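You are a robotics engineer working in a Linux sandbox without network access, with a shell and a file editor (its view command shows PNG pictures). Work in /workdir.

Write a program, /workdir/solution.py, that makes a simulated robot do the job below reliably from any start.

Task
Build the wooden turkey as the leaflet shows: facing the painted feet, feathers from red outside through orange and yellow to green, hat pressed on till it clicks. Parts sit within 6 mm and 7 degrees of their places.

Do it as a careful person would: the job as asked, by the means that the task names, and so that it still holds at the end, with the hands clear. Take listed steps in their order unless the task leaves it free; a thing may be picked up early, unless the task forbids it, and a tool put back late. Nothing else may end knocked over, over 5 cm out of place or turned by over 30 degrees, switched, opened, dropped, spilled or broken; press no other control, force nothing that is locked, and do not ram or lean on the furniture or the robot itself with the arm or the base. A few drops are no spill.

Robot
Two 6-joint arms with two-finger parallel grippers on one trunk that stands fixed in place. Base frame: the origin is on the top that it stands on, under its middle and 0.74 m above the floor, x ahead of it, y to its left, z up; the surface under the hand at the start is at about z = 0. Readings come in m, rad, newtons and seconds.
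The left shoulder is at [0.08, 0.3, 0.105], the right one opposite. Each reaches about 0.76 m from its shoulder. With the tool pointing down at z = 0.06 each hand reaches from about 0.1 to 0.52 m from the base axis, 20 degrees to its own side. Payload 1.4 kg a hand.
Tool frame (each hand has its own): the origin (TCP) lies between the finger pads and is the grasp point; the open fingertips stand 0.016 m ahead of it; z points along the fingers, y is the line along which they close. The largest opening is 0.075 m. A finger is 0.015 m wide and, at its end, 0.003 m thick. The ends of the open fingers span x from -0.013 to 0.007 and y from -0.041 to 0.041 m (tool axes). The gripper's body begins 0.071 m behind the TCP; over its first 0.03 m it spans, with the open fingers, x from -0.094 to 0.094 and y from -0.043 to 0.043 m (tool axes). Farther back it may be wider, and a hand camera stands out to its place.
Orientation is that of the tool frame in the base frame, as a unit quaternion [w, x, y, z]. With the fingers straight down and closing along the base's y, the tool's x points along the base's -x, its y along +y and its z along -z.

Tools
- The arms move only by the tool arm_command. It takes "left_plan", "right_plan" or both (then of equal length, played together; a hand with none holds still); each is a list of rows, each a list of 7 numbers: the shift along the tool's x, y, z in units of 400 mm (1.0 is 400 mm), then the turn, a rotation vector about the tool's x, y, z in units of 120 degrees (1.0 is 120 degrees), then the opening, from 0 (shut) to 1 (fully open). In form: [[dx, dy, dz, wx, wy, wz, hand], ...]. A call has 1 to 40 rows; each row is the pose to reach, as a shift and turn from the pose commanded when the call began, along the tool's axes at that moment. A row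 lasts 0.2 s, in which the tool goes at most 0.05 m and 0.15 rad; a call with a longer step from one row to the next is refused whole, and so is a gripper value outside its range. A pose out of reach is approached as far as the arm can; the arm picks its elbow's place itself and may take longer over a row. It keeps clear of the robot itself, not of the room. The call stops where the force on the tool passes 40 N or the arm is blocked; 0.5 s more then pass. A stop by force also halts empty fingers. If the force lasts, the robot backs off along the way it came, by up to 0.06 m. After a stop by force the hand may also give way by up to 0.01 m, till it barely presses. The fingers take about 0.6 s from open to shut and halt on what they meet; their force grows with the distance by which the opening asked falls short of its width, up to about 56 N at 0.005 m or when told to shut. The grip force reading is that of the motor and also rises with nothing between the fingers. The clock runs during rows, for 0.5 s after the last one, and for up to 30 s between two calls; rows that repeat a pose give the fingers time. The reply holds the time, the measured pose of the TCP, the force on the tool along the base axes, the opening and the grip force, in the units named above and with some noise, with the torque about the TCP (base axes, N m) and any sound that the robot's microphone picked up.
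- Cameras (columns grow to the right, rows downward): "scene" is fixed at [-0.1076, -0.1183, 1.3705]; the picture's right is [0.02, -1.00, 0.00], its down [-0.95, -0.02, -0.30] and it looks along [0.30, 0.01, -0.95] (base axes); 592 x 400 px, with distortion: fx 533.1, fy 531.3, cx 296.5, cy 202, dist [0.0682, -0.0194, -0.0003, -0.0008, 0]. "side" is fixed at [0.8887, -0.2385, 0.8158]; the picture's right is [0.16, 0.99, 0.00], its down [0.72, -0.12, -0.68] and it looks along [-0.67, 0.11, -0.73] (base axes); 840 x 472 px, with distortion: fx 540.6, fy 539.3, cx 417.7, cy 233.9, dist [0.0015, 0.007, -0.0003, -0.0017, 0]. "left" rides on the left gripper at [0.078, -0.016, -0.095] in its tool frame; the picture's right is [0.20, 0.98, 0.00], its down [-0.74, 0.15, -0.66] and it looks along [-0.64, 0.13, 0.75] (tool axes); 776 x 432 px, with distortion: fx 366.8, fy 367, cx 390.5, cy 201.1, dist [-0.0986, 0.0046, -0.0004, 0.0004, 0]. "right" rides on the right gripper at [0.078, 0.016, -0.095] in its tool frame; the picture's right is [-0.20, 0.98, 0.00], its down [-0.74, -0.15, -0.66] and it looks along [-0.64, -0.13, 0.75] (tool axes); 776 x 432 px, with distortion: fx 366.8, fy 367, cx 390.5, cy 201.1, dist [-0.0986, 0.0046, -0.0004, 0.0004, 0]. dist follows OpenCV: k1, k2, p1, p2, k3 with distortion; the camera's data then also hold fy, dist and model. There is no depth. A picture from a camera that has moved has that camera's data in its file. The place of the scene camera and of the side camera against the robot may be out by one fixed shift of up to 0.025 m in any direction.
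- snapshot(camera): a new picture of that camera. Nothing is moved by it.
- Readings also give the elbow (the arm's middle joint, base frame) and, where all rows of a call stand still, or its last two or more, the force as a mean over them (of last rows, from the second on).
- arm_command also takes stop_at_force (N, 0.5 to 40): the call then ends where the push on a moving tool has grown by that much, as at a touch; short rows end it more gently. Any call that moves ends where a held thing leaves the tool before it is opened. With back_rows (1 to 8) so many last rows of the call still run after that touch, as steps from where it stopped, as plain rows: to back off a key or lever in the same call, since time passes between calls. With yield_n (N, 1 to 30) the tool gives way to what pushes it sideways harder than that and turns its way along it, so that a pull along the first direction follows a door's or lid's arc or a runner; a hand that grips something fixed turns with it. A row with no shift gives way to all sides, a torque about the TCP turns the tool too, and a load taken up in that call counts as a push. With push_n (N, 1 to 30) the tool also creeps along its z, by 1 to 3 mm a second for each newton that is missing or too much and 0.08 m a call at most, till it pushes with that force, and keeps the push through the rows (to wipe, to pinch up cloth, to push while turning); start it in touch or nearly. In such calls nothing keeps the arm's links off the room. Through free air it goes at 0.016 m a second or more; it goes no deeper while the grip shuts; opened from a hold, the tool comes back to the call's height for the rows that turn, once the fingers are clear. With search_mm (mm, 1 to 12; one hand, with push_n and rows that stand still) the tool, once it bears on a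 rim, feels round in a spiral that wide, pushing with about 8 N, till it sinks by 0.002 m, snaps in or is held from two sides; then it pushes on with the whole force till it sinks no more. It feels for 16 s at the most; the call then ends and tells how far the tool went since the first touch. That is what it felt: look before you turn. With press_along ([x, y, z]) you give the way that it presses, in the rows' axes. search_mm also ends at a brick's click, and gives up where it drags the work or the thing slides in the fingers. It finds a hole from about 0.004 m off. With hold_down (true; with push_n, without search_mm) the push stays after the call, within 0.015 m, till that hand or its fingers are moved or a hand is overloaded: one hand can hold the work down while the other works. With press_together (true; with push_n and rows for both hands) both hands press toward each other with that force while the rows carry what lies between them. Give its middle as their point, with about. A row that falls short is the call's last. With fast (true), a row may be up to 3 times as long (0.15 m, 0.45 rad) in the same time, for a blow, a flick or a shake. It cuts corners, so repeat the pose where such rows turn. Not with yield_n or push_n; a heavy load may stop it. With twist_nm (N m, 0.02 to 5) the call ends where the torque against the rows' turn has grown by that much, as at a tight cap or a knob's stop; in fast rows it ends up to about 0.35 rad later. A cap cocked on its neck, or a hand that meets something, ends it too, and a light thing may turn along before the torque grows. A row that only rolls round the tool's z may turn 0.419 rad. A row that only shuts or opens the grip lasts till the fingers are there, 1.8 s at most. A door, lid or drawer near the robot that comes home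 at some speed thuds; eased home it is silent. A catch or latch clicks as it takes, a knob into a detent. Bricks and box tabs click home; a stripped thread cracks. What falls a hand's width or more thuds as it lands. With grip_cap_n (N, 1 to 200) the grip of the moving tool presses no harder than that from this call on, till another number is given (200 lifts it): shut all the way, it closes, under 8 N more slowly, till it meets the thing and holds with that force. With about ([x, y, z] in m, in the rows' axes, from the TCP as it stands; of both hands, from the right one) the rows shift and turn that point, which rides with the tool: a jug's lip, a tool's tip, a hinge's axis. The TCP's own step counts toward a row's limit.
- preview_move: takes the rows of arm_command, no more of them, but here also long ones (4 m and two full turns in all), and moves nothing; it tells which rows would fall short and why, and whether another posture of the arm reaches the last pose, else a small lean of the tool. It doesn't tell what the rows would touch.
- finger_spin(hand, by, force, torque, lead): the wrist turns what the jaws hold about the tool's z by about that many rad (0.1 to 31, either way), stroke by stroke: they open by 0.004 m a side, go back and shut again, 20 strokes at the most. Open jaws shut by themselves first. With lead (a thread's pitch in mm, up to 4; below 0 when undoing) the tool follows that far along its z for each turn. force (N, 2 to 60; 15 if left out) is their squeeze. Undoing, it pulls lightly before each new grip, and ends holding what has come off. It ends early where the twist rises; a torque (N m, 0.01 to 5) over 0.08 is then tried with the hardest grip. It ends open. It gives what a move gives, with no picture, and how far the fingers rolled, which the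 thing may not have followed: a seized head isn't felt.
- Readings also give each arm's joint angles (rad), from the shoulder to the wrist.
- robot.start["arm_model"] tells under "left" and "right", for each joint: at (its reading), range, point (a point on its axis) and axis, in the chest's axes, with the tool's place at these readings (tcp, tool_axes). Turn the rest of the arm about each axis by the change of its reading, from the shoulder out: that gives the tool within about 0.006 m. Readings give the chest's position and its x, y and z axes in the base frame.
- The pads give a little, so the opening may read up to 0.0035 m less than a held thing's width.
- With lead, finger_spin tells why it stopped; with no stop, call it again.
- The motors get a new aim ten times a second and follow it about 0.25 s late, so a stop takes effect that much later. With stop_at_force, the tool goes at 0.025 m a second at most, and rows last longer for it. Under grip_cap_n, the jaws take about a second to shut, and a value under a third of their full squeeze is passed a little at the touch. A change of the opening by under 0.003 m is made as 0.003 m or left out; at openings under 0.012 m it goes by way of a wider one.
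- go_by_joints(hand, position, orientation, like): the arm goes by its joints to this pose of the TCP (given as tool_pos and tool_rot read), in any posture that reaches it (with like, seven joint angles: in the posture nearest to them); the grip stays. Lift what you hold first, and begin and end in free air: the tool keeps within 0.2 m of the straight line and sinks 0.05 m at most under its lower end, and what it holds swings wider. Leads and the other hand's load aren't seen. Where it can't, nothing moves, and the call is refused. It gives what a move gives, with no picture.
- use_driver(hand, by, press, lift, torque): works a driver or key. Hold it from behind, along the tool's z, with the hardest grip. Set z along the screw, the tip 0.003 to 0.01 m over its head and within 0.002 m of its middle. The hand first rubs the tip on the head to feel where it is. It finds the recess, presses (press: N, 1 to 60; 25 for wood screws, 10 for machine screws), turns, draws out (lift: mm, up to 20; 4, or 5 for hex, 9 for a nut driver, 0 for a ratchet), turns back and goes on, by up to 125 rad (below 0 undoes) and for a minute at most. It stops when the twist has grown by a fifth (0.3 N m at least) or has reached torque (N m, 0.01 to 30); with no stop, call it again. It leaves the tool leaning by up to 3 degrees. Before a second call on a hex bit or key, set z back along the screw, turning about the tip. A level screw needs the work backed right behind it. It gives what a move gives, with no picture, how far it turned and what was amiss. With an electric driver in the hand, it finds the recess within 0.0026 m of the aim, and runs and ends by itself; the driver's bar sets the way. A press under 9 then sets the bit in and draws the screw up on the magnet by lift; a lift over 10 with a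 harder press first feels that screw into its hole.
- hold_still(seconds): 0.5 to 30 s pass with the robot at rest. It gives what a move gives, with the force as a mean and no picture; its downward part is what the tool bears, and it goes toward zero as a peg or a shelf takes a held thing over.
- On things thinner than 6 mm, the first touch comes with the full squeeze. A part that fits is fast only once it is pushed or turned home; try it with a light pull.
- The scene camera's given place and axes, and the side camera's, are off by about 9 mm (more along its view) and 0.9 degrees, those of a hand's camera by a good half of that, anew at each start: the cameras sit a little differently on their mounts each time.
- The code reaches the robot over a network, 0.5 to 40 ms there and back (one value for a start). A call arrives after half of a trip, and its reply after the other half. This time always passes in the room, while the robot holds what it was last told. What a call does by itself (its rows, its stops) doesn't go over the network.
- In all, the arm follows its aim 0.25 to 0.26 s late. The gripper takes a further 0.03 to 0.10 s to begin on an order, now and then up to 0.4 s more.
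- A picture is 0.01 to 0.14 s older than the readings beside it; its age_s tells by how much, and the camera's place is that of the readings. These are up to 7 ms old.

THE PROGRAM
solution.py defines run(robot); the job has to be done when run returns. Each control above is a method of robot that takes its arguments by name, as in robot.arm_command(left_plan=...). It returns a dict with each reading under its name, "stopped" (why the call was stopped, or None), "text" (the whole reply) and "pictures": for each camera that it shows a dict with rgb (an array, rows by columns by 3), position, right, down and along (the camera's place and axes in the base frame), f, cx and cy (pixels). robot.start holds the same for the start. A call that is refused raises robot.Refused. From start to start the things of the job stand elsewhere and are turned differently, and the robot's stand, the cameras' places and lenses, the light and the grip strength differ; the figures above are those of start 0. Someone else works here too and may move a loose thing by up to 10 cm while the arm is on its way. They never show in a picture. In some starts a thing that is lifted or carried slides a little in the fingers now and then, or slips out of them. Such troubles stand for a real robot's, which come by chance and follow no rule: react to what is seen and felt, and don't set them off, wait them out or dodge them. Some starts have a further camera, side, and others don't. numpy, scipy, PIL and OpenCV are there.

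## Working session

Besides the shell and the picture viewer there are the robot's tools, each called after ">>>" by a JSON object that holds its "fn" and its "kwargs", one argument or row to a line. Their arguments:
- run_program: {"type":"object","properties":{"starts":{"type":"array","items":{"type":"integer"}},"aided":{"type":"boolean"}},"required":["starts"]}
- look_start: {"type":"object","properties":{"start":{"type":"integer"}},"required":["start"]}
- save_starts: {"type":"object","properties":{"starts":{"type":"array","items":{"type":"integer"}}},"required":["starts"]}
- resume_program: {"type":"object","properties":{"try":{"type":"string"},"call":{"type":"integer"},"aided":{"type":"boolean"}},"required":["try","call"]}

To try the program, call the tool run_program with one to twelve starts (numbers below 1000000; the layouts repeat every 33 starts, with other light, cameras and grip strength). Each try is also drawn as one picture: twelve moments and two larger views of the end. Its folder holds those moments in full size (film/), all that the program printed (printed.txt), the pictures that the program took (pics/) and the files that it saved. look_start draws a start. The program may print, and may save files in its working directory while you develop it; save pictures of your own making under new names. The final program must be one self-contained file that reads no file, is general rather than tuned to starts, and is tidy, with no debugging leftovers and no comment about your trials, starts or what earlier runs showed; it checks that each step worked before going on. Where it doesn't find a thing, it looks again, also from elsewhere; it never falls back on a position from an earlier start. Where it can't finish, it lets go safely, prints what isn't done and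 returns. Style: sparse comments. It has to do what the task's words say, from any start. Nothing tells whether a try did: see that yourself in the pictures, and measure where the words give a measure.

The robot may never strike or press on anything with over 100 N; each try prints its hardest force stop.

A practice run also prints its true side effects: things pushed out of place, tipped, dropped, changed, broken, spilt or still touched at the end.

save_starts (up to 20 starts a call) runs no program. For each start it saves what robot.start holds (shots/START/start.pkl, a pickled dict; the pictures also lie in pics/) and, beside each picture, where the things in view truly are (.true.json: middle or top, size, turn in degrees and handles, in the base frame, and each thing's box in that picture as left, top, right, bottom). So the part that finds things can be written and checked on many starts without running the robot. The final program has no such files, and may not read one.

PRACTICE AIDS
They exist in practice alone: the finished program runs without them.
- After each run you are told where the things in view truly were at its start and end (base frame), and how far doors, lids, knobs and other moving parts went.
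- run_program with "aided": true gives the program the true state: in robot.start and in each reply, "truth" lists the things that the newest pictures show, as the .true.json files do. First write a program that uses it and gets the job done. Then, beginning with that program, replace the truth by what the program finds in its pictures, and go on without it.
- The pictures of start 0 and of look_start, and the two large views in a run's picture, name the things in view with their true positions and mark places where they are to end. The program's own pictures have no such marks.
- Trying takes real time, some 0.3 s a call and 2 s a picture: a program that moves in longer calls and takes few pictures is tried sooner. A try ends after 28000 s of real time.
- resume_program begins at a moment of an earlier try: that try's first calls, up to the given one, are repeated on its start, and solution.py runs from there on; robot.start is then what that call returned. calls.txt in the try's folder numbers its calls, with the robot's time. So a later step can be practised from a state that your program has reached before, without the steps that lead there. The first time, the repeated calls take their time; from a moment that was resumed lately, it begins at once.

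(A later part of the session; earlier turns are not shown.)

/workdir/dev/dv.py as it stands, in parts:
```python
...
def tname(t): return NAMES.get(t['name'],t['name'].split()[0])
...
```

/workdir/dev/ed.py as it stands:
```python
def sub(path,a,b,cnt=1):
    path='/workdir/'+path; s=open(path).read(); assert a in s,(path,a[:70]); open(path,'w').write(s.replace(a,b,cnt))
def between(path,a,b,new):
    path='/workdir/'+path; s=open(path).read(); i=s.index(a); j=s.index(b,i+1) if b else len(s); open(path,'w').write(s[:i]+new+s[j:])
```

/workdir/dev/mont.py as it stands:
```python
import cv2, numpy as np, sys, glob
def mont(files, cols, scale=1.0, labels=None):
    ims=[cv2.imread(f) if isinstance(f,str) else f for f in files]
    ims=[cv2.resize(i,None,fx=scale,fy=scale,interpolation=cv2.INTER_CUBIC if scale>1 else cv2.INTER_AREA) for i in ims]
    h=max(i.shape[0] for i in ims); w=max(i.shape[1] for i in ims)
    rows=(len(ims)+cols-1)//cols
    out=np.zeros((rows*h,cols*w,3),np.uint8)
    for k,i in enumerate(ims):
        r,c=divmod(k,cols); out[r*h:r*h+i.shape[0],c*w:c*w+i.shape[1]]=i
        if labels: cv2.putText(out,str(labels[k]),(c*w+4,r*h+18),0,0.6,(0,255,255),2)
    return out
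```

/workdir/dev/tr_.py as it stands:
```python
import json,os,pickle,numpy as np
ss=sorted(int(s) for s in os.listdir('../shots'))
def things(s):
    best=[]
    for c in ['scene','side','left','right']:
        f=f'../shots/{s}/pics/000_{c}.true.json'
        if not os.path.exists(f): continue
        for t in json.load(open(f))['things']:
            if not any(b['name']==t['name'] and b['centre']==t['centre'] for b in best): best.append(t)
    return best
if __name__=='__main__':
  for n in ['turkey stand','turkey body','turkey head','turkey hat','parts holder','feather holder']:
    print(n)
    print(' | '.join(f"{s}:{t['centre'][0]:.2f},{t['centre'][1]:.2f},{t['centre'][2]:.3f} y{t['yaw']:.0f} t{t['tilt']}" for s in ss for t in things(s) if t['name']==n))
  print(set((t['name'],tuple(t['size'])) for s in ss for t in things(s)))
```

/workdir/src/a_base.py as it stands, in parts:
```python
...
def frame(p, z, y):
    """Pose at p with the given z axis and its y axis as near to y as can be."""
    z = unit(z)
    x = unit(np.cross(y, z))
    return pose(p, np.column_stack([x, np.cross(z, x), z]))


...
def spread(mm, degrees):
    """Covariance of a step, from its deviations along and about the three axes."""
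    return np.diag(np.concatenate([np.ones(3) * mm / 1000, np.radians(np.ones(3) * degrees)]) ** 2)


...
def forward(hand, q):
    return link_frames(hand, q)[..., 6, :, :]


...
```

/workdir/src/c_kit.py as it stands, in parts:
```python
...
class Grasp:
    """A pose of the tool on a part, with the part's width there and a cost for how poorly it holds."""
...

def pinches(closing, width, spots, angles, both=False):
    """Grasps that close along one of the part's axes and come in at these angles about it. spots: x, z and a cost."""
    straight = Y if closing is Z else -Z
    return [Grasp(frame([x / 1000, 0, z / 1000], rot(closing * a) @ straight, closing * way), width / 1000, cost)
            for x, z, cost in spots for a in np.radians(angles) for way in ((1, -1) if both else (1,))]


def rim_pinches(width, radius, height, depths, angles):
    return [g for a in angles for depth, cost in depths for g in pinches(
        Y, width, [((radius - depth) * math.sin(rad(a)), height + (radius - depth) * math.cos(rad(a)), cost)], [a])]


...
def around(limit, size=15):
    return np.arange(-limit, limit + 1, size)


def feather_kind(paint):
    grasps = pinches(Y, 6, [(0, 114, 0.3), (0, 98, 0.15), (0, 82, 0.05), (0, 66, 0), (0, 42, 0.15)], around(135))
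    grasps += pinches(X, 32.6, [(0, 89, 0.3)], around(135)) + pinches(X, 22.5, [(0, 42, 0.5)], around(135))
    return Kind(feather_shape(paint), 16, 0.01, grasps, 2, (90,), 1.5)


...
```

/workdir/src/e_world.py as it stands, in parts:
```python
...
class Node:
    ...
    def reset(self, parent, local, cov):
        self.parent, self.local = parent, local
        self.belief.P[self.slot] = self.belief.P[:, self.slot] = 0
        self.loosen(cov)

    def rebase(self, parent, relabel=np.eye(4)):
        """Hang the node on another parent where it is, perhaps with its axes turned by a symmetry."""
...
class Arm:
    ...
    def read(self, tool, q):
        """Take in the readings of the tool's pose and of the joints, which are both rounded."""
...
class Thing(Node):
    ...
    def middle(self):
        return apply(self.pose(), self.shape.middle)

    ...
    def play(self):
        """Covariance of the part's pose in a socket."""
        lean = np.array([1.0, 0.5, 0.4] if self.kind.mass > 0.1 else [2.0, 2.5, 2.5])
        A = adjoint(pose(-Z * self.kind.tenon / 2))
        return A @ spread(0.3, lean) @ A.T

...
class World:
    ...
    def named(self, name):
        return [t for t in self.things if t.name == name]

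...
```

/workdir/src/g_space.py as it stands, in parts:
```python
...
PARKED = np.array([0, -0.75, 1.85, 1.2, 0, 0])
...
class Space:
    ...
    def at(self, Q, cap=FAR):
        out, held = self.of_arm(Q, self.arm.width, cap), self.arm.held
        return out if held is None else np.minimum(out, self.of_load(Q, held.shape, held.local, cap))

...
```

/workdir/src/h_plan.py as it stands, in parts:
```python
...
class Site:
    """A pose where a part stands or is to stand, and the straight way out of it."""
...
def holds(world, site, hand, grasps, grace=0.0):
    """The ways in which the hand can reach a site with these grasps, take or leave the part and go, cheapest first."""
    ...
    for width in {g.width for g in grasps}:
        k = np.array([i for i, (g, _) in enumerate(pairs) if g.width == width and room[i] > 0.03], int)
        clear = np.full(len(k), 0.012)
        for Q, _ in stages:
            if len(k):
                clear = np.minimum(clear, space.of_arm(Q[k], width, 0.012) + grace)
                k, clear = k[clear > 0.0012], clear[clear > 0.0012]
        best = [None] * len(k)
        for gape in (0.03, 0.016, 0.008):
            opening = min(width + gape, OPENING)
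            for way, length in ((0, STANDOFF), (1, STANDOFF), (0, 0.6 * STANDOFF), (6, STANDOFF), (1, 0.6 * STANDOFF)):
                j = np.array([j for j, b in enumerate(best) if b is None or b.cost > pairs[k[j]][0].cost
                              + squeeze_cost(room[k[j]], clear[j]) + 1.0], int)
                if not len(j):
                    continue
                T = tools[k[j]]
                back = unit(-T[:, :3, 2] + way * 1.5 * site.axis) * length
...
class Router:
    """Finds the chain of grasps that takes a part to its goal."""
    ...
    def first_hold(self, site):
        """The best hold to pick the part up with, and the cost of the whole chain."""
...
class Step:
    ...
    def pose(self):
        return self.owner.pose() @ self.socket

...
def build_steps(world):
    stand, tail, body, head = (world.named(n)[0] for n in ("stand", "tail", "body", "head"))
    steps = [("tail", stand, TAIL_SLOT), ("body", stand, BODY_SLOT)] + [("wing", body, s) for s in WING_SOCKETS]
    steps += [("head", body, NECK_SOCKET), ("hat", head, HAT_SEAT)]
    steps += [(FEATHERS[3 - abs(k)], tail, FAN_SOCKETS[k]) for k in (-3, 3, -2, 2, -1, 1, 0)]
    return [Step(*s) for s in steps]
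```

View /tmp/m.jpg

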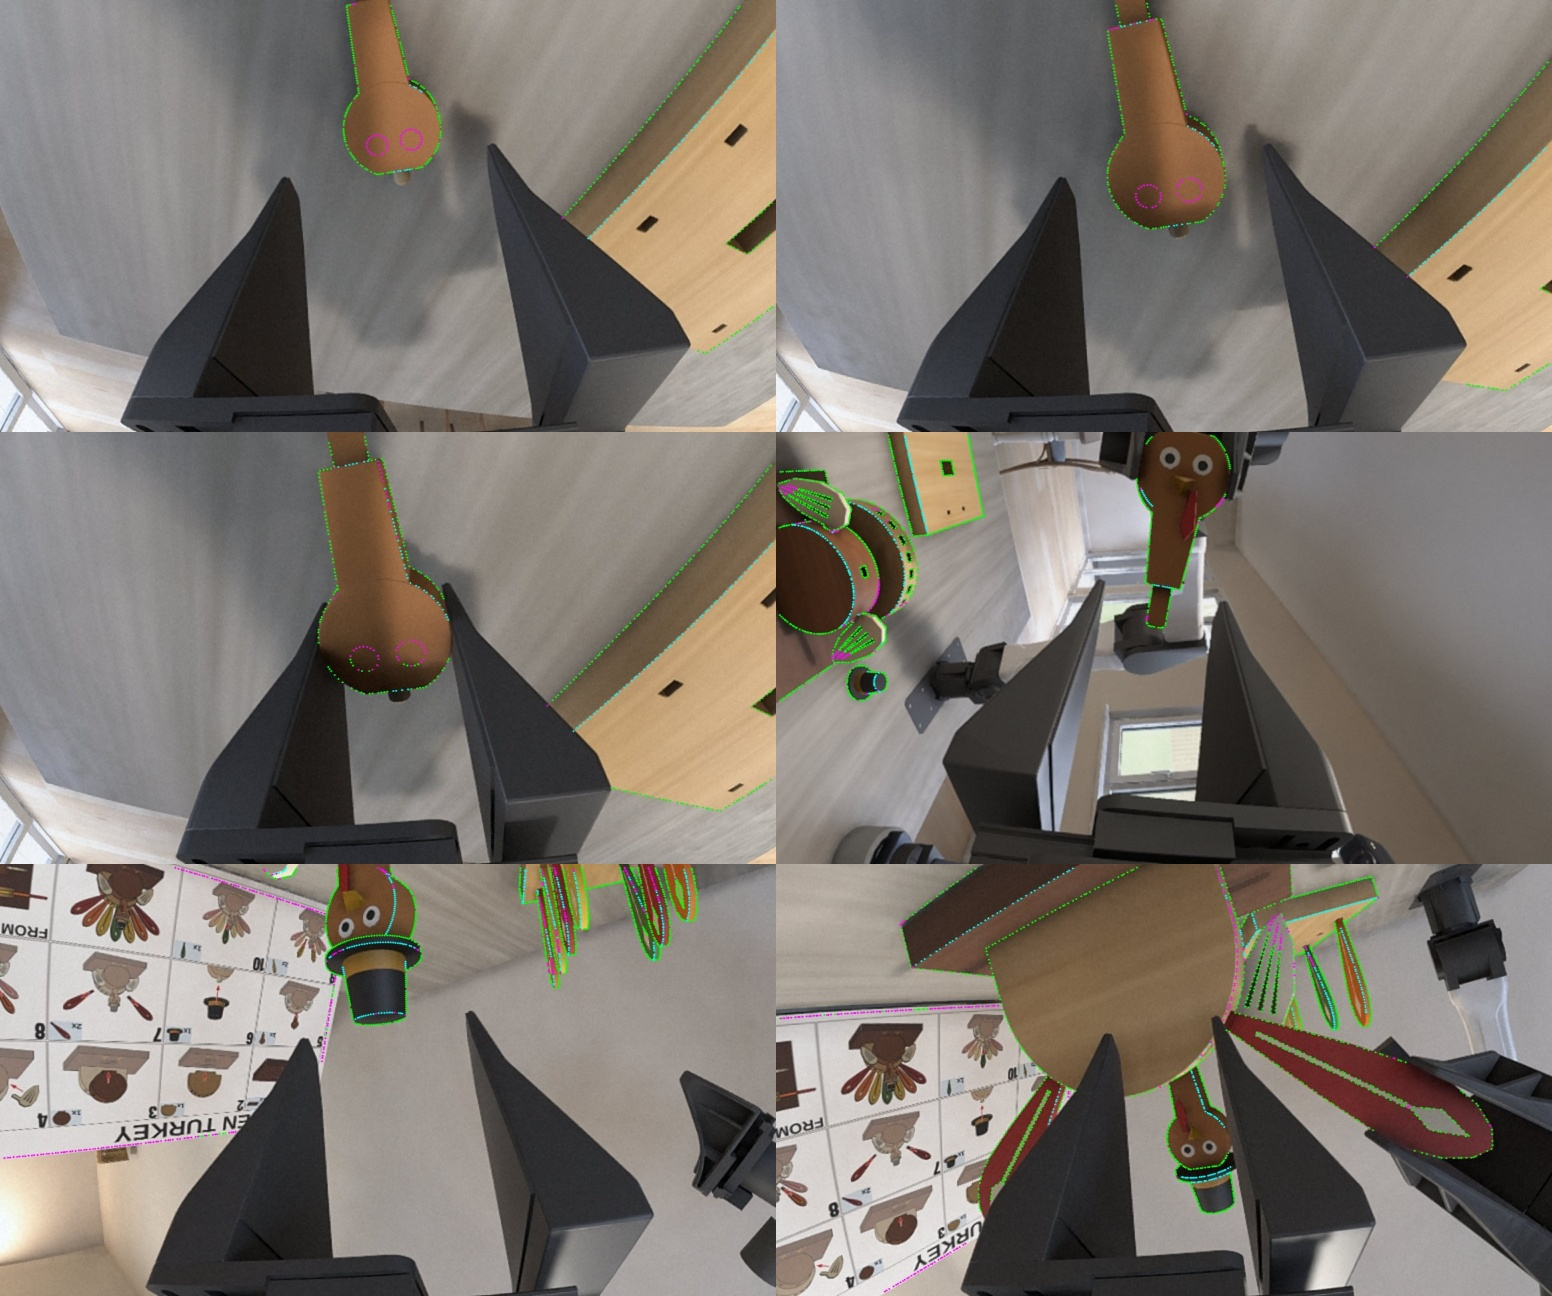

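```bash
cd /workdir/dev; cat dv.py | head -40; cat > p1.py <<'E'
from dv import *
from h_plan import *
import tr_
def true_world(s):
    S=pickle.load(open(f'/workdir/shots/{s}/start.pkl','rb')); w=World(S); T=tr_.things(s)
    for u in T:
        t=[t for t in w.named(tname(u)) if not t.found][0]
        R=rot(Z*rad(u['yaw']))
        if u['tilt']>30: R=R@rot(X*rad(-90 if t.name=='head' and u['tilt']>88 else u['tilt']))
        t.reset(None,pose(u['centre'],R)@pose(-t.shape.middle),spread(1,1)); t.found=True
    if not w.named('rack')[0].found:
        t=w.named('rack')[0]; t.reset(None,w.named('tail')[0].pose()@inv(at(-40,75,26)),spread(1,1)); t.found=True
    if not w.named('quiver')[0].found:
        t=w.named('quiver')[0]; g=w.named('green')[0].pose(); t.reset(None,g@inv(at(-54,-42,21)),spread(1,1)); t.found=True
    if not w.named('leaflet')[0].found:
        t=w.named('leaflet')[0]; c=w.named('stand')[0].middle(); t.reset(None,pose([max(0.6,c[0]+0.27),c[1],0],rot(-Z*rad(90))),spread(1,1)); t.found=True
    for t in w.things:
        if t.name in('tail','wing'): t.rebase(w.named('rack')[0])
        if t.name in FEATHERS: t.rebase(w.named('quiver')[0])
    for h,a in w.arms.items(): a.read(forward(h,PARKED),PARKED)
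    return w
def head(s,w):
    st=w.named('stand')[0].pose(); return f'{s:2d} ({st[0,3]:.2f},{st[1,3]:.2f},{math.degrees(math.atan2(st[1,0],st[0,0])):4.0f})'
if __name__=='__main__':
  for s in map(int,sys.argv[1:]) if len(sys.argv)>1 else tr_.ss:
    w=true_world(s); t0=time.time(); line=head(s,w); placed=[]
    for st in build_steps(w):
        t=[t for t in w.named(st.name) if t not in placed][0]
        site=Site(t,st.pose(),True,True); out=[]
        for h in HANDS:
            hs=holds(w,site,h,t.kind.grasps); out.append(f'{len(hs)}'+(f'/{hs[0].cost:.1f}' if hs else ''))
        line+=f' {st.name[:2]}:'+(','.join(out) if out!=['0','0'] else 'NONE')
        t.reset(st.owner,st.socket,t.play()); placed.append(t)
    print(line,f'{time.time()-t0:.0f}s',flush=True)
E
(timeout 560 python p1.py 0 1 2 3 4 5 6 8 9 10 11 12 13 14 15 > /tmp/o1 & timeout 560 python p1.py 16 17 18 20 21 22 23 24 25 27 28 29 30 40 52 > /tmp/o2; wait); cat /tmp/o1 /tmp/o2
```

```text
import sys; sys.path.insert(0,'/workdir/src'); sys.path.insert(0,'/workdir/dev')
from f_find import *
import pickle,time
from mont import mont
np.set_printoptions(precision=1,suppress=True,linewidth=190)
NAMES={'turkey stand':'stand','tail block':'tail','turkey body':'body','turkey wing':'wing','turkey head':'head','turkey hat':'hat','feather holder':'quiver','parts holder':'rack','turkey leaflet':'leaflet'}
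def tname(t): return NAMES.get(t['name'],t['name'].split()[0])
def overlay(world,view,scale=2,robot=False):
    im=cv2.resize(view.rgb[...,::-1].astype(np.uint8),None,fx=scale,fy=scale,interpolation=cv2.INTER_CUBIC)
    for t in world.things:
        if not t.known(): continue
        T=inv(world.cameras[view.name].pose())@t.pose()
        o=Outline(view,t.shape,T,world.scene(view.name,t))
        if not len(o): continue
        o.support(T); good=(np.abs(o.residuals(T)[0])<1.2)&(o.quality>0.2)
        for p,g,v in zip((o.pixels(T)+0.5)*scale-0.5,good,o.vague): cv2.circle(im,tuple(np.rint(p*8).astype(int)),7,((255,255,0) if v else (0,255,0)) if g else (255,0,255),-1,cv2.LINE_AA,3)
    if robot:
        for s,T in world.scene(view.name):
            if any(s is t.shape for t in world.things): continue
            for so in s.solids:
                for a,b,_,_ in so.edges():
                    P=apply(T,np.linspace(a,b,6))
                    if P[:,2].min()>0.03: cv2.polylines(im,[np.rint(view.pixel(P)*scale).astype(np.int32)],False,(0,200,255),1,cv2.LINE_AA)
    return im
def compare(world,truth):
    """errors of the found things after a rigid plane alignment"""
    pairs=[]
    for t in world.things:
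        c=[u for u in truth if tname(u)==t.name]
        if t.found and c:
            u=min(c,key=lambda u:np.linalg.norm(t.middle()-u['centre']))
            if np.linalg.norm(t.middle()-u['centre'])<0.07 or len(c)==len(world.named(t.name)): pairs.append((t,u))
    A=np.array([t.middle()[:2] for t,u in pairs]); B=np.array([u['centre'][:2] for t,u in pairs]); k=np.linalg.norm(A-B-np.median(A-B,0),axis=1)<0.02
    a,b=A[k]-A[k].mean(0),B[k]-B[k].mean(0); th=math.atan2((a[:,0]*b[:,1]-a[:,1]*b[:,0]).sum(),(a*b).sum())
    W=pose([*B[k].mean(0),0],rot(Z*th))@pose([*-A[k].mean(0),0]); out={}
    for t,u in pairs:
        T=W@t.pose(); yaw=math.degrees(math.atan2(T[1,0],T[0,0])); per=360/len(t.kind.turns)
        out[t]=((apply(T,t.shape.middle)-u['centre'])*1000,(yaw-u['yaw']+per/2)%per-per/2 if t.name!='hat' else 0,math.degrees(math.acos(min(1,T[2,2])))-u['tilt'])
    return out,W
 0 (0.33,-0.11, 173) ta:10/0.4,22/0.0 bo:8/0.8,17/0.5 wi:34/0.2,39/0.2 wi:0,10/0.7 he:9/0.5,12/0.4 ha:67/0.3,89/0.2 re:1/2.9,13/0.9 re:15/0.3,22/0.4 or:1/2.8,12/0.6 or:6/0.5,9/0.5 ye:0,4/0.8 ye:0,9/0.4 gr:0,5/0.5 3s
 1 (0.40,-0.16, -68) ta:5/0.5,18/1.1 bo:4/0.9,22/1.0 wi:0,27/1.3 wi:16/0.2,19/1.5 he:3/0.9,6/0.2 ha:39/0.5,91/0.3 re:22/0.1,5/0.6 re:0,6/0.6 or:6/0.1,0 or:NONE ye:2/0.4,0 ye:NONE gr:NONE 2s
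 2 (0.37,-0.12,   2) ta:21/0.3,19/0.0 bo:12/1.1,13/0.5 wi:0,8/0.7 wi:34/0.3,28/0.2 he:5/0.6,16/0.5 ha:45/0.4,92/0.2 re:26/0.1,39/0.0 re:2/1.3,9/0.9 or:8/0.4,17/0.0 or:0,4/0.9 ye:3/0.7,9/0.2 ye:NONE gr:0,4/0.4 2s
 3 (0.24,-0.16, -87) ta:12/0.2,37/0.0 bo:8/0.7,23/0.6 wi:1/1.4,43/1.1 wi:27/0.2,15/0.7 he:5/0.7,14/0.7 ha:64/0.4,64/0.3 re:39/0.0,16/1.2 re:0,8/0.6 or:14/0.0,13/0.8 or:NONE ye:5/0.2,4/2.0 ye:NONE gr:NONE 3s
 4 (0.35,-0.21, -15) ta:9/0.4,23/0.0 bo:4/1.2,13/0.5 wi:0,13/0.7 wi:15/0.3,37/0.2 he:3/0.8,18/0.5 ha:30/0.6,93/0.2 re:21/0.0,36/0.3 re:0,12/0.7 or:9/0.2,16/0.1 or:0,7/0.8 ye:2/0.9,9/0.2 ye:0,1/2.0 gr:0,4/0.4 2s
 5 (0.34,-0.22,-177) ta:0,21/0.0 bo:1/4.3,11/0.5 wi:0,23/0.2 wi:0,8/0.7 he:3/0.7,9/0.5 ha:35/0.6,91/0.2 re:0,13/0.9 re:4/0.7,14/0.0 or:0,13/0.5 or:0,12/0.1 ye:0,5/0.3 ye:0,11/0.0 gr:0,5/0.3 1s
 6 (0.36,-0.16, 128) ta:13/0.3,39/0.1 bo:6/0.9,21/0.8 wi:18/0.2,27/1.2 wi:0,18/1.0 he:4/0.9,6/0.2 ha:41/0.5,91/0.3 re:0,17/1.2 re:40/0.0,10/0.7 or:1/2.6,11/1.7 or:14/0.0,0 ye:NONE ye:5/0.4,0 gr:NONE 2s
 8 (0.35,-0.09, -38) ta:15/0.1,36/0.4 bo:8/0.7,26/0.6 wi:1/1.4,16/0.9 wi:27/0.2,42/1.0 he:5/0.7,6/0.2 ha:61/0.4,91/0.3 re:32/0.0,5/0.4 re:1/3.7,11/0.8 or:14/0.0,0 or:1/2.4,1/2.7 ye:9/0.2,0 ye:NONE gr:2/0.7,0 3s
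 9 (0.33,-0.17, 142) ta:9/0.3,42/0.0 bo:8/0.9,24/0.4 wi:24/0.2,48/0.6 wi:0,11/0.7 he:3/0.9,14/0.2 ha:43/0.5,86/0.3 re:0,18/1.1 re:21/0.0,4/1.6 or:0,13/0.8 or:9/0.0,0 ye:0,4/1.8 ye:3/0.4,0 gr:NONE 2s
10 (0.37,-0.18, -57) ta:9/0.3,33/0.4 bo:6/0.9,24/0.7 wi:0,22/0.9 wi:23/0.2,38/1.1 he:3/0.9,6/0.2 ha:39/0.5,90/0.3 re:35/0.0,5/0.6 re:0,13/0.8 or:13/0.0,0 or:0,1/3.0 ye:5/0.4,0 ye:NONE gr:NONE 2s
11 (0.36,-0.20,  -8) ta:9/0.5,21/0.0 bo:4/1.9,13/0.5 wi:0,13/0.7 wi:18/0.3,26/0.2 he:3/0.8,15/0.5 ha:31/0.6,87/0.2 re:26/0.0,36/0.1 re:1/1.5,11/0.7 or:6/0.4,18/0.0 or:0,7/0.7 ye:0,10/0.2 ye:0,2/1.5 gr:0,5/0.4 2s
12 (0.38,-0.15, 118) ta:12/0.3,40/0.3 bo:6/0.9,22/1.1 wi:8/0.4,19/1.7 wi:0,20/1.5 he:3/0.9,6/0.2 ha:41/0.5,89/0.3 re:0,19/0.8 re:41/0.0,17/0.6 or:1/2.2,1/3.6 or:14/0.0,0 ye:NONE ye:5/0.3,0 gr:NONE 2s
13 (0.31,-0.17,  85) ta:10/0.3,35/0.0 bo:0,26/0.4 wi:0,11/0.7 wi:0,49/0.5 he:5/0.8,16/0.2 ha:41/0.5,91/0.3 re:0,5/1.0 re:29/0.0,16/0.7 or:1/1.6,0 or:14/0.0,9/0.8 ye:NONE ye:5/0.3,1/2.1 gr:NONE 3s
14 (0.21,-0.06,  71) ta:20/0.0,21/0.0 bo:10/0.6,11/0.5 wi:31/0.2,13/0.7 wi:5/1.1,15/0.4 he:11/0.4,9/0.5 ha:81/0.2,82/0.2 re:9/0.8,11/0.1 re:38/0.0,13/0.7 or:9/0.7,11/0.1 or:18/0.0,9/0.5 ye:3/0.8,11/0.1 ye:9/0.2,3/0.6 gr:4/0.4,5/0.3 2s
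15 (0.41,-0.08,-150) ta:0,17/0.0 bo:0,10/0.5 wi:0,26/0.2 wi:0,1/1.1 he:4/0.4,7/0.6 ha:60/0.4,81/0.2 re:2/1.0,4/2.5 re:4/0.6,40/0.0 or:0,6/1.0 or:0,18/0.0 ye:0,1/1.2 ye:0,10/0.0 gr:0,4/0.4 2s
16 (0.24,-0.11, -32) ta:16/0.0,43/0.2 bo:8/0.7,22/0.8 wi:4/1.4,22/0.9 wi:3/1.2,21/1.2 he:11/0.6,6/0.2 ha:66/0.3,73/0.3 re:9/0.7,9/2.1 re:6/2.4,18/0.8 or:9/0.1,0 or:2/1.6,4/2.3 ye:9/0.1,0 ye:NONE gr:3/0.4,0 3s
17 (0.28,-0.17, 162) ta:8/0.5,32/0.0 bo:8/0.9,21/0.5 wi:17/0.2,33/0.5 wi:0,12/0.7 he:7/0.6,20/0.4 ha:60/0.4,84/0.3 re:1/4.3,15/0.8 re:5/0.8,1/2.8 or:0,14/0.7 or:1/2.1,0 ye:0,5/1.4 ye:0,1/2.0 gr:0,3/1.7 2s
18 (0.24,-0.04,   4) ta:28/0.0,24/0.0 bo:18/0.6,15/0.5 wi:9/0.9,13/0.7 wi:22/0.9,11/0.6 he:10/0.2,17/0.3 ha:79/0.3,87/0.3 re:1/2.5,2/2.4 re:12/2.0,13/0.8 or:NONE or:5/1.2,5/0.8 ye:0,2/1.7 ye:NONE gr:0,2/1.5 3s
20 (0.27,-0.16, -79) ta:12/0.3,44/0.1 bo:5/0.7,25/0.6 wi:1/1.5,43/1.0 wi:6/0.6,13/0.7 he:5/0.8,8/0.3 ha:60/0.4,74/0.3 re:28/0.0,17/1.3 re:0,9/0.6 or:14/0.0,12/1.4 or:NONE ye:5/0.2,0 ye:NONE gr:NONE 3s
21 (0.29,-0.13, -83) ta:12/0.2,40/0.0 bo:8/0.7,25/0.4 wi:1/1.4,48/0.6 wi:22/0.2,13/0.7 he:6/0.7,15/0.3 ha:67/0.3,83/0.3 re:26/0.0,16/1.3 re:0,12/0.4 or:13/0.0,11/0.9 or:NONE ye:6/0.2,3/2.2 ye:NONE gr:NONE 2s
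22 (0.32,-0.14, -81) ta:12/0.4,43/0.1 bo:6/0.9,28/0.4 wi:1/1.6,45/0.8 wi:20/0.2,11/0.7 he:5/0.9,9/0.2 ha:54/0.4,86/0.3 re:25/0.0,15/0.8 re:0,8/0.4 or:10/0.0,8/1.3 or:NONE ye:5/0.4,0 ye:NONE gr:NONE 2s
23 (0.32,-0.17, 166) ta:8/0.5,27/0.0 bo:6/0.9,20/0.5 wi:19/0.2,40/0.2 wi:0,10/0.7 he:6/0.8,18/0.4 ha:54/0.4,89/0.2 re:0,14/0.8 re:11/0.3,11/1.0 or:0,13/0.6 or:3/1.1,5/0.7 ye:0,5/0.8 ye:0,9/1.0 gr:0,5/0.7 2s
24 (0.31,-0.24, -90) ta:6/0.5,46/0.2 bo:4/1.1,27/0.8 wi:0,36/1.1 wi:15/0.2,17/0.8 he:4/1.1,6/0.2 ha:36/0.6,74/0.3 re:27/0.2,18/0.8 re:0,11/0.6 or:8/0.2,10/1.7 or:NONE ye:2/1.3,0 ye:NONE gr:NONE 2s
25 (0.41,0.22, 179) ta:18/0.0,6/1.6 bo:13/0.5,0 wi:26/0.2,0 wi:5/0.7,0 he:8/0.5,2/1.0 ha:89/0.2,21/0.7 re:8/0.9,2/1.8 re:38/0.0,17/0.4 or:9/0.7,0 or:17/0.0,2/1.9 ye:3/0.8,0 ye:10/0.0,0 gr:5/0.3,0 2s
27 (0.33,-0.22, 170) ta:0,21/0.0 bo:4/1.2,13/0.5 wi:23/0.3,37/0.2 wi:0,10/0.7 he:4/0.8,15/0.5 ha:39/0.5,89/0.2 re:0,14/0.8 re:5/0.5,11/0.5 or:0,13/0.5 or:0,12/0.1 ye:0,5/0.4 ye:0,10/0.2 gr:0,5/0.4 2s
28 (0.33,-0.18,-178) ta:0,21/0.0 bo:6/1.2,13/0.5 wi:17/1.2,28/0.2 wi:0,10/0.7 he:6/0.6,15/0.5 ha:49/0.4,86/0.2 re:1/3.1,13/0.8 re:5/0.8,16/0.1 or:0,13/0.5 or:0,14/0.1 ye:0,5/0.4 ye:0,10/0.1 gr:0,5/0.4 2s
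29 (0.32,0.27,  88) ta:38/0.4,8/0.5 bo:24/0.8,3/1.1 wi:25/1.1,0 wi:24/1.0,12/0.2 he:6/0.2,1/1.2 ha:82/0.3,23/0.7 re:19/1.3,38/0.0 re:18/1.3,0 or:3/2.8,10/0.2 or:NONE ye:0,2/0.6 ye:NONE gr:NONE 2s
30 (0.23,0.04,  22) ta:35/0.2,11/0.1 bo:22/0.7,8/0.5 wi:22/1.0,8/0.8 wi:22/1.3,5/0.7 he:4/0.2,15/0.4 ha:73/0.3,87/0.2 re:3/2.0,1/3.4 re:18/1.3,8/1.1 or:NONE or:7/1.7,2/1.5 ye:0,2/1.0 ye:NONE gr:0,2/0.6 3s
40 (0.18,-0.00, 116) ta:18/0.0,16/0.0 bo:12/0.5,20/0.5 wi:19/0.4,13/0.7 wi:10/0.7,52/0.2 he:9/0.5,15/0.3 ha:80/0.2,79/0.3 re:11/0.8,17/0.4 re:21/0.0,13/0.7 or:11/0.7,5/0.7 or:14/0.0,9/0.7 ye:4/0.4,7/0.7 ye:11/0.0,2/2.0 gr:5/0.2,4/1.0 3s
52 (0.18,0.02, 112) ta:20/0.0,23/0.0 bo:11/0.5,15/0.5 wi:19/0.4,10/0.7 wi:10/0.7,46/0.2 he:9/0.5,10/0.5 ha:77/0.2,76/0.2 re:12/0.7,36/0.3 re:9/0.6,12/0.7 or:12/0.5,13/0.1 or:7/0.1,8/0.7 ye:4/0.3,10/0.2 ye:9/0.0,2/1.6 gr:5/0.2,5/0.4 2s
```

```bash
cd /workdir/dev; python - <<'E'
from ed import *
between('src/c_kit.py','def pinches(','def rim_pinches','''def pinches(closing, width, spots, angles, both=False, short=0):
    """Grasps that close along one of the part's axes and come in at these angles about it. spots: x, z and a cost."""
    straight = Y if closing is Z else -Z
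    return [Grasp(frame([x / 1000, 0, z / 1000], rot(closing * a) @ straight, closing * way) @ pose(-Z * short / 1000), width / 1000, cost)
            for x, z, cost in spots for a in np.radians(angles) for way in ((1, -1) if both else (1,))]


''')
sub('src/c_kit.py','''    grasps += pinches(X, 32.6, [(0, 89, 0.3)], around(135)) + pinches(X, 22.5, [(0, 42, 0.5)], around(135))
''','''    grasps += pinches(X, 32.6, [(0, 89, 0.3)], around(135)) + pinches(X, 22.5, [(0, 42, 0.5)], around(135))
    grasps += pinches(X, 32.6, [(0, 94, 0.5)], around(135), short=6)
''')
sub('src/h_plan.py','for gape in (0.03, 0.016, 0.008):','for gape in (0.03, 0.016, 0.008) + ((0.004,) if site.seating else ()):')
E
(timeout 560 python p1.py 0 1 2 3 4 5 6 8 9 10 11 12 13 14 15 > /tmp/o1 & timeout 560 python p1.py 16 17 18 20 21 22 23 24 25 27 28 29 30 40 52 > /tmp/o2; wait); cat /tmp/o1 /tmp/o2 | sed 's/ta:.*ha:[^ ]*//'
```

```text
 0 (0.33,-0.11, 173)  re:2/1.5,13/0.9 re:20/0.3,26/0.4 or:3/2.2,12/0.6 or:15/0.5,27/0.5 ye:2/2.1,4/0.8 ye:6/1.7,26/0.4 gr:4/2.0,17/0.5 3s
 1 (0.40,-0.16, -68)  re:36/0.1,9/0.6 re:0,10/0.6 or:30/0.1,9/1.6 or:0,9/1.6 ye:2/0.4,8/1.6 ye:0,8/1.6 gr:0,8/1.6 3s
 2 (0.37,-0.12,   2)  re:32/0.1,49/0.0 re:3/1.3,10/0.9 or:22/0.4,35/0.0 or:6/2.2,5/0.9 ye:15/0.7,21/0.2 ye:7/2.0,2/2.8 gr:10/1.8,12/0.4 3s
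 3 (0.24,-0.16, -87)  re:52/0.0,18/1.2 re:0,12/0.6 or:40/0.0,18/0.8 or:0,10/1.6 ye:16/0.2,10/2.0 ye:0,9/1.6 gr:0,8/1.7 3s
 4 (0.35,-0.21, -15)  re:28/0.0,45/0.3 re:0,13/0.7 or:21/0.2,31/0.1 or:4/2.7,9/0.8 ye:12/0.9,19/0.2 ye:4/2.3,4/2.0 gr:6/2.1,13/0.4 3s
 5 (0.34,-0.22,-177)  re:0,13/0.9 re:8/0.7,15/0.0 or:1/2.9,13/0.5 or:5/1.8,26/0.1 ye:0,5/0.3 ye:4/2.0,11/0.0 gr:2/2.4,5/0.3 2s
 6 (0.36,-0.16, 128)  re:0,20/1.2 re:53/0.0,15/0.7 or:1/2.6,21/1.7 or:41/0.0,10/1.6 ye:0,12/1.7 ye:5/0.4,10/1.6 gr:0,12/1.6 3s
 8 (0.35,-0.09, -38)  re:45/0.0,10/0.4 re:1/3.7,14/0.8 or:40/0.0,9/1.5 or:1/2.4,8/1.8 ye:14/0.2,8/1.5 ye:0,6/1.6 gr:2/0.7,8/1.6 3s
 9 (0.33,-0.17, 142)  re:0,20/1.1 re:30/0.0,5/1.6 or:0,20/0.8 or:30/0.0,9/1.6 ye:0,13/1.8 ye:8/0.4,11/1.7 gr:0,10/1.8 3s
10 (0.37,-0.18, -57)  re:49/0.0,10/0.6 re:0,17/0.8 or:39/0.0,9/1.6 or:0,8/1.6 ye:5/0.4,8/1.5 ye:0,8/1.6 gr:0,8/1.6 3s
11 (0.36,-0.20,  -8)  re:32/0.0,45/0.1 re:2/1.5,11/0.7 or:16/0.4,37/0.0 or:4/2.5,7/0.7 ye:10/1.8,24/0.2 ye:6/2.2,2/1.5 gr:7/2.0,13/0.4 3s
12 (0.38,-0.15, 118)  re:0,24/0.8 re:55/0.0,21/0.6 or:1/2.2,13/1.6 or:41/0.0,10/1.6 ye:0,12/1.6 ye:5/0.3,12/1.6 gr:0,12/1.6 3s
13 (0.31,-0.17,  85)  re:0,8/1.0 re:41/0.0,17/0.7 or:1/1.6,7/1.7 or:37/0.0,13/0.8 ye:2/3.3,11/1.7 ye:22/0.3,10/2.1 gr:6/3.0,14/2.0 4s
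14 (0.21,-0.06,  71)  re:9/0.8,11/0.1 re:41/0.0,13/0.7 or:9/0.7,24/0.1 or:24/0.0,9/0.5 ye:3/0.8,11/0.1 ye:17/0.2,3/0.6 gr:4/0.4,5/0.3 2s
15 (0.41,-0.08,-150)  re:4/1.0,4/2.5 re:8/0.6,52/0.0 or:5/2.0,6/1.0 or:7/1.8,43/0.0 ye:4/2.0,1/1.2 ye:4/1.8,15/0.0 gr:4/1.9,4/0.4 2s
16 (0.24,-0.11, -32)  re:12/0.7,9/2.1 re:8/2.4,22/0.8 or:30/0.1,5/1.9 or:4/1.6,11/1.8 ye:30/0.1,8/1.6 ye:3/3.6,8/1.6 gr:14/0.4,8/1.6 4s
17 (0.28,-0.17, 162)  re:2/3.0,15/0.8 re:8/0.8,1/2.8 or:1/2.4,14/0.7 or:10/1.5,4/2.4 ye:2/3.0,5/1.4 ye:6/1.8,10/2.0 gr:4/2.0,4/1.7 3s
18 (0.24,-0.04,   4)  re:1/2.5,3/2.4 re:12/2.0,15/0.8 or:0,7/1.6 or:11/1.2,10/0.8 ye:5/1.5,12/1.5 ye:10/1.8,6/1.8 gr:12/1.6,10/1.5 4s
20 (0.27,-0.16, -79)  re:42/0.0,20/1.3 re:0,14/0.6 or:39/0.0,19/1.4 or:0,10/1.6 ye:13/0.2,7/1.8 ye:0,9/1.6 gr:0,8/1.6 3s
21 (0.29,-0.13, -83)  re:39/0.0,19/1.3 re:0,18/0.4 or:36/0.0,16/0.9 or:0,11/1.5 ye:18/0.2,9/1.8 ye:0,10/1.5 gr:2/3.8,8/1.6 3s
22 (0.32,-0.14, -81)  re:38/0.0,18/0.8 re:0,13/0.4 or:32/0.0,15/1.3 or:0,10/1.5 ye:13/0.4,7/1.6 ye:0,8/1.5 gr:0,8/1.6 3s
23 (0.32,-0.17, 166)  re:0,14/0.8 re:15/0.3,12/1.0 or:1/2.8,13/0.6 or:12/1.1,18/0.7 ye:0,5/0.8 ye:6/1.8,25/1.0 gr:2/2.0,6/0.7 3s
24 (0.31,-0.24, -90)  re:40/0.2,21/0.8 re:0,16/0.6 or:25/0.2,17/1.7 or:0,9/1.6 ye:4/1.3,8/1.6 ye:0,8/1.6 gr:0,8/1.6 3s
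25 (0.41,0.22, 179)  re:8/0.9,4/1.8 re:49/0.0,23/0.4 or:9/0.7,5/2.6 or:39/0.0,13/1.6 ye:3/0.8,4/2.2 ye:23/0.0,8/1.8 gr:5/0.3,6/2.0 2s
27 (0.33,-0.22, 170)  re:0,14/0.8 re:10/0.5,11/0.5 or:0,13/0.5 or:7/1.8,23/0.1 ye:0,5/0.4 ye:4/2.0,15/0.2 gr:2/2.6,5/0.4 2s
28 (0.33,-0.18,-178)  re:2/1.7,13/0.8 re:10/0.8,17/0.1 or:1/2.2,13/0.5 or:7/1.8,26/0.1 ye:2/2.3,5/0.4 ye:4/1.8,13/0.1 gr:3/2.0,5/0.4 2s
29 (0.32,0.27,  88)  re:22/1.3,52/0.0 re:21/1.3,0 or:11/2.1,32/0.2 or:7/2.0,0 ye:10/1.9,2/0.6 ye:10/1.8,0 gr:9/1.7,0 3s
30 (0.23,0.04,  22)  re:4/2.0,2/2.2 re:21/1.3,9/1.1 or:0,7/1.6 or:17/1.7,5/1.5 ye:2/1.8,12/1.0 ye:10/1.8,4/2.0 gr:4/1.6,8/0.6 3s
40 (0.18,-0.00, 116)  re:11/0.8,22/0.4 re:25/0.0,13/0.7 or:11/0.7,20/0.7 or:26/0.0,9/0.7 ye:4/0.4,20/0.7 ye:21/0.0,2/2.0 gr:5/0.2,5/1.0 3s
52 (0.18,0.02, 112)  re:12/0.7,46/0.3 re:12/0.6,12/0.7 or:12/0.5,29/0.1 or:12/0.1,8/0.7 ye:4/0.3,16/0.2 ye:12/0.0,2/1.6 gr:5/0.2,5/0.4 2s
```

```bash
cd /workdir/dev; cat > p2.py <<'E'
from p1 import *
for s in map(int,sys.argv[1:]):
    w=true_world(s); t0=time.time(); line=head(s,w); placed=[]
    for st in build_steps(w):
        best=(np.inf,None,None,None)
        for t in [t for t in w.named(st.name) if t not in placed]:
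            r=Router(w,t,Site(t,st.pose(),True,True)); h,c=r.first_hold(Site(t,t.pose(),t.parent is not None))
            if best[2] is None or c<best[0]: best=(c,h,t,r)
        c,h,t,r=best
        if h is None: line+=f' {st.name[:2]}:NONE({len(r.ends["left"])},{len(r.ends["right"])})'
        else:
            d=h.grasp in r.ends[h.hand] and abs(c-(h.cost+r.ends[h.hand][h.grasp].cost-h.grasp.cost))<1e-6
            line+=f' {st.name[:2]}:{h.hand[0].upper()}{"" if d else ">"}{c:.1f}'
        t.reset(st.owner,st.socket,t.play()); placed.append(t)
    print(line,f'{time.time()-t0:.0f}s',flush=True)
E
export OMP_NUM_THREADS=1 OPENBLAS_NUM_THREADS=1; (timeout 570 python p2.py 0 1 2 3 4 5 6 8 9 10 11 12 13 14 15 > /tmp/o1 & timeout 570 python p2.py 16 17 18 20 21 22 23 24 25 27 28 29 30 40 52 > /tmp/o2; wait); cat /tmp/o1 /tmp/o2
```

```text
 0 (0.33,-0.11, 173) ta:R0.9 bo:R0.5 wi:R0.4 wi:R>6.2 he:R1.8 ha:R0.5 re:L>6.0 re:L1.0 or:R0.8 or:L1.2 ye:R0.9 ye:R1.2 gr:R1.2 6s
 1 (0.40,-0.16, -68) ta:R2.3 bo:R1.3 wi:R>5.6 wi:R2.0 he:R>7.8 ha:R1.9 re:L0.3 re:R1.0 or:L0.1 or:R2.5 ye:L0.5 ye:R1.7 gr:R1.7 6s
 2 (0.37,-0.12,   2) ta:R1.0 bo:R1.4 wi:R>5.1 wi:R0.5 he:R>5.4 ha:R0.5 re:L0.7 re:L>5.5 or:L1.5 or:R1.2 ye:L1.7 ye:L>5.7 gr:L1.9 6s
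 3 (0.24,-0.16, -87) ta:R1.1 bo:R0.6 wi:R2.0 wi:R>4.8 he:R>7.0 ha:R0.6 re:L0.3 re:R1.6 or:L0.7 or:NONE(0,10) ye:L1.5 ye:R1.7 gr:R>6.4 6s
 4 (0.35,-0.21, -15) ta:R1.4 bo:R>5.0 wi:R>5.2 wi:R0.4 he:NONE(3,18) ha:R0.5 re:L0.4 re:L>6.1 or:R0.4 or:L>3.7 ye:R0.3 ye:R2.1 gr:R0.5 6s
 5 (0.34,-0.22,-177) ta:R0.0 bo:R0.6 wi:R0.4 wi:R>4.8 he:R>6.0 ha:R0.5 re:L>5.0 re:L1.0 or:R0.7 or:R2.9 ye:R0.4 ye:R0.2 gr:R0.3 4s
 6 (0.36,-0.16, 128) ta:R0.2 bo:R1.1 wi:R2.5 wi:R>5.2 he:R3.6 ha:R1.0 re:R1.5 re:L0.1 or:R1.9 or:L0.2 ye:R1.8 ye:L0.5 gr:R1.8 5s
 8 (0.35,-0.09, -38) ta:R0.6 bo:R1.0 wi:R>5.0 wi:R1.5 he:NONE(5,6) ha:R0.5 re:L0.8 re:L>7.1 or:L0.4 or:L>6.3 ye:L1.5 ye:R2.6 gr:L2.5 5s
 9 (0.33,-0.17, 142) ta:R0.3 bo:R0.7 wi:R1.3 wi:R>4.7 he:R3.0 ha:R2.3 re:R2.2 re:L0.8 or:R2.7 or:L0.3 ye:R2.3 ye:L0.5 gr:R2.0 6s
10 (0.37,-0.18, -57) ta:R0.9 bo:R1.9 wi:R>5.4 wi:R1.5 he:R>5.6 ha:R0.5 re:L0.1 re:R1.5 or:L0.2 or:L>4.2 ye:L0.5 ye:R1.7 gr:R1.7 5s
11 (0.36,-0.20,  -8) ta:R0.2 bo:NONE(4,16) wi:R>4.8 wi:R4.7 he:NONE(3,15) ha:R1.4 re:L0.7 re:L>4.4 or:R0.2 or:L>6.4 ye:R0.2 ye:R1.8 gr:R0.7 6s
12 (0.38,-0.15, 118) ta:R0.6 bo:R1.4 wi:R>5.8 wi:R2.5 he:R>4.5 ha:R0.8 re:R1.0 re:L0.2 or:R1.7 or:L0.3 ye:R1.7 ye:L0.3 gr:R2.3 6s
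13 (0.31,-0.17,  85) ta:R0.2 bo:R1.2 wi:R>4.8 wi:R1.0 he:NONE(5,16) ha:R0.5 re:R2.8 re:L0.7 or:R>5.1 or:L1.3 ye:R>6.8 ye:L1.8 gr:L>6.2 7s
14 (0.21,-0.06,  71) ta:R0.2 bo:R0.8 wi:R>4.8 wi:R1.1 he:NONE(11,9) ha:L0.5 re:R>4.2 re:L0.7 or:R>3.9 or:L1.5 ye:L2.7 ye:L0.4 gr:L2.4 6s
15 (0.41,-0.08,-150) ta:R1.4 bo:R3.0 wi:R0.4 wi:R>5.8 he:R>5.1 ha:R0.5 re:L>6.6 re:L0.9 or:R1.2 or:L2.4 ye:R1.4 ye:L2.4 gr:L2.5 4s
16 (0.24,-0.11, -32) ta:R0.9 bo:R1.1 wi:R>5.3 wi:R1.6 he:R>5.2 ha:R0.5 re:R>3.5 re:L>6.6 or:L0.8 or:L>5.5 ye:L0.8 ye:R2.2 gr:L2.6 8s
17 (0.28,-0.17, 162) ta:R0.2 bo:R0.8 wi:R1.2 wi:R>4.8 he:R1.9 ha:R1.4 re:L>5.7 re:L1.7 or:R0.9 or:L1.7 ye:L3.9 ye:L2.3 gr:L3.9 6s
18 (0.24,-0.04,   4) ta:R0.6 bo:R0.7 wi:R>4.8 wi:L>7.2 he:R>6.4 ha:R0.5 re:R>6.7 re:R>5.1 or:R>5.3 or:L2.9 ye:L1.5 ye:L1.9 gr:L1.7 6s
20 (0.27,-0.16, -79) ta:R0.2 bo:R0.8 wi:R1.8 wi:R>4.8 he:R>4.3 ha:R0.5 re:L0.4 re:R>4.0 or:L0.1 or:R>5.6 ye:L0.3 ye:R2.5 gr:R>7.2 6s
21 (0.29,-0.13, -83) ta:R0.2 bo:R0.6 wi:R1.3 wi:R>4.8 he:R>5.5 ha:L1.6 re:L0.7 re:NONE(0,18) or:L0.3 or:NONE(0,11) ye:L1.2 ye:R2.3 gr:L5.1 5s
22 (0.32,-0.14, -81) ta:R0.2 bo:R1.4 wi:R1.5 wi:R>4.8 he:R>4.5 ha:R0.6 re:L0.7 re:R>4.4 or:L0.4 or:R>7.0 ye:L1.7 ye:R>7.0 gr:R>6.4 6s
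23 (0.32,-0.17, 166) ta:R1.1 bo:R1.0 wi:R0.4 wi:R>5.1 he:R2.4 ha:R2.8 re:L>5.0 re:L1.2 or:R3.6 or:L1.1 ye:R>4.5 ye:R2.0 gr:R1.6 5s
24 (0.31,-0.24, -90) ta:R0.2 bo:R0.9 wi:R2.3 wi:R>4.9 he:R>6.2 ha:R0.5 re:L0.5 re:R0.8 or:L0.2 or:R1.8 ye:L1.4 ye:R1.7 gr:R1.9 5s
25 (0.41,0.22, 179) ta:L0.4 bo:L2.1 wi:L0.9 wi:L>4.8 he:R2.1 ha:L0.5 re:L>4.4 re:L0.2 or:L1.2 or:L0.2 ye:L0.8 ye:L0.1 gr:L0.3 4s
27 (0.33,-0.22, 170) ta:R0.2 bo:R0.9 wi:R0.4 wi:R>5.1 he:R2.8 ha:R2.5 re:L>5.1 re:L1.4 or:R1.0 or:L2.8 ye:R>4.2 ye:L3.7 gr:R0.5 5s
28 (0.33,-0.18,-178) ta:R0.7 bo:R0.5 wi:R0.4 wi:R>4.8 he:R2.6 ha:R0.5 re:L>5.4 re:L1.2 or:R0.7 or:L2.0 ye:R0.5 ye:R0.8 gr:R0.5 5s
29 (0.32,0.27,  88) ta:L0.7 bo:L3.2 wi:L4.0 wi:R>4.3 he:L>4.8 ha:L0.5 re:L1.9 re:L2.5 or:L2.2 or:L>5.5 ye:L2.0 ye:L1.9 gr:L>7.2 6s
30 (0.23,0.04,  22) ta:R0.1 bo:L2.1 wi:R>5.0 wi:L>7.0 he:R>6.0 ha:L0.6 re:L>7.0 re:L2.5 or:R3.6 or:L2.4 ye:L1.8 ye:L1.9 gr:L1.7 6s
40 (0.18,-0.00, 116) ta:R1.1 bo:R0.6 wi:R>4.8 wi:R0.4 he:L>7.0 ha:L0.6 re:L>5.7 re:L2.9 or:L>4.4 or:L0.9 ye:L>4.1 ye:L1.2 gr:L0.9 6s
52 (0.18,0.02, 112) ta:R0.8 bo:R0.8 wi:R>4.8 wi:R0.4 he:NONE(9,10) ha:L0.5 re:R2.8 re:L>5.4 or:R2.7 or:L2.9 ye:L>4.0 ye:L0.4 gr:L0.6 5s
```

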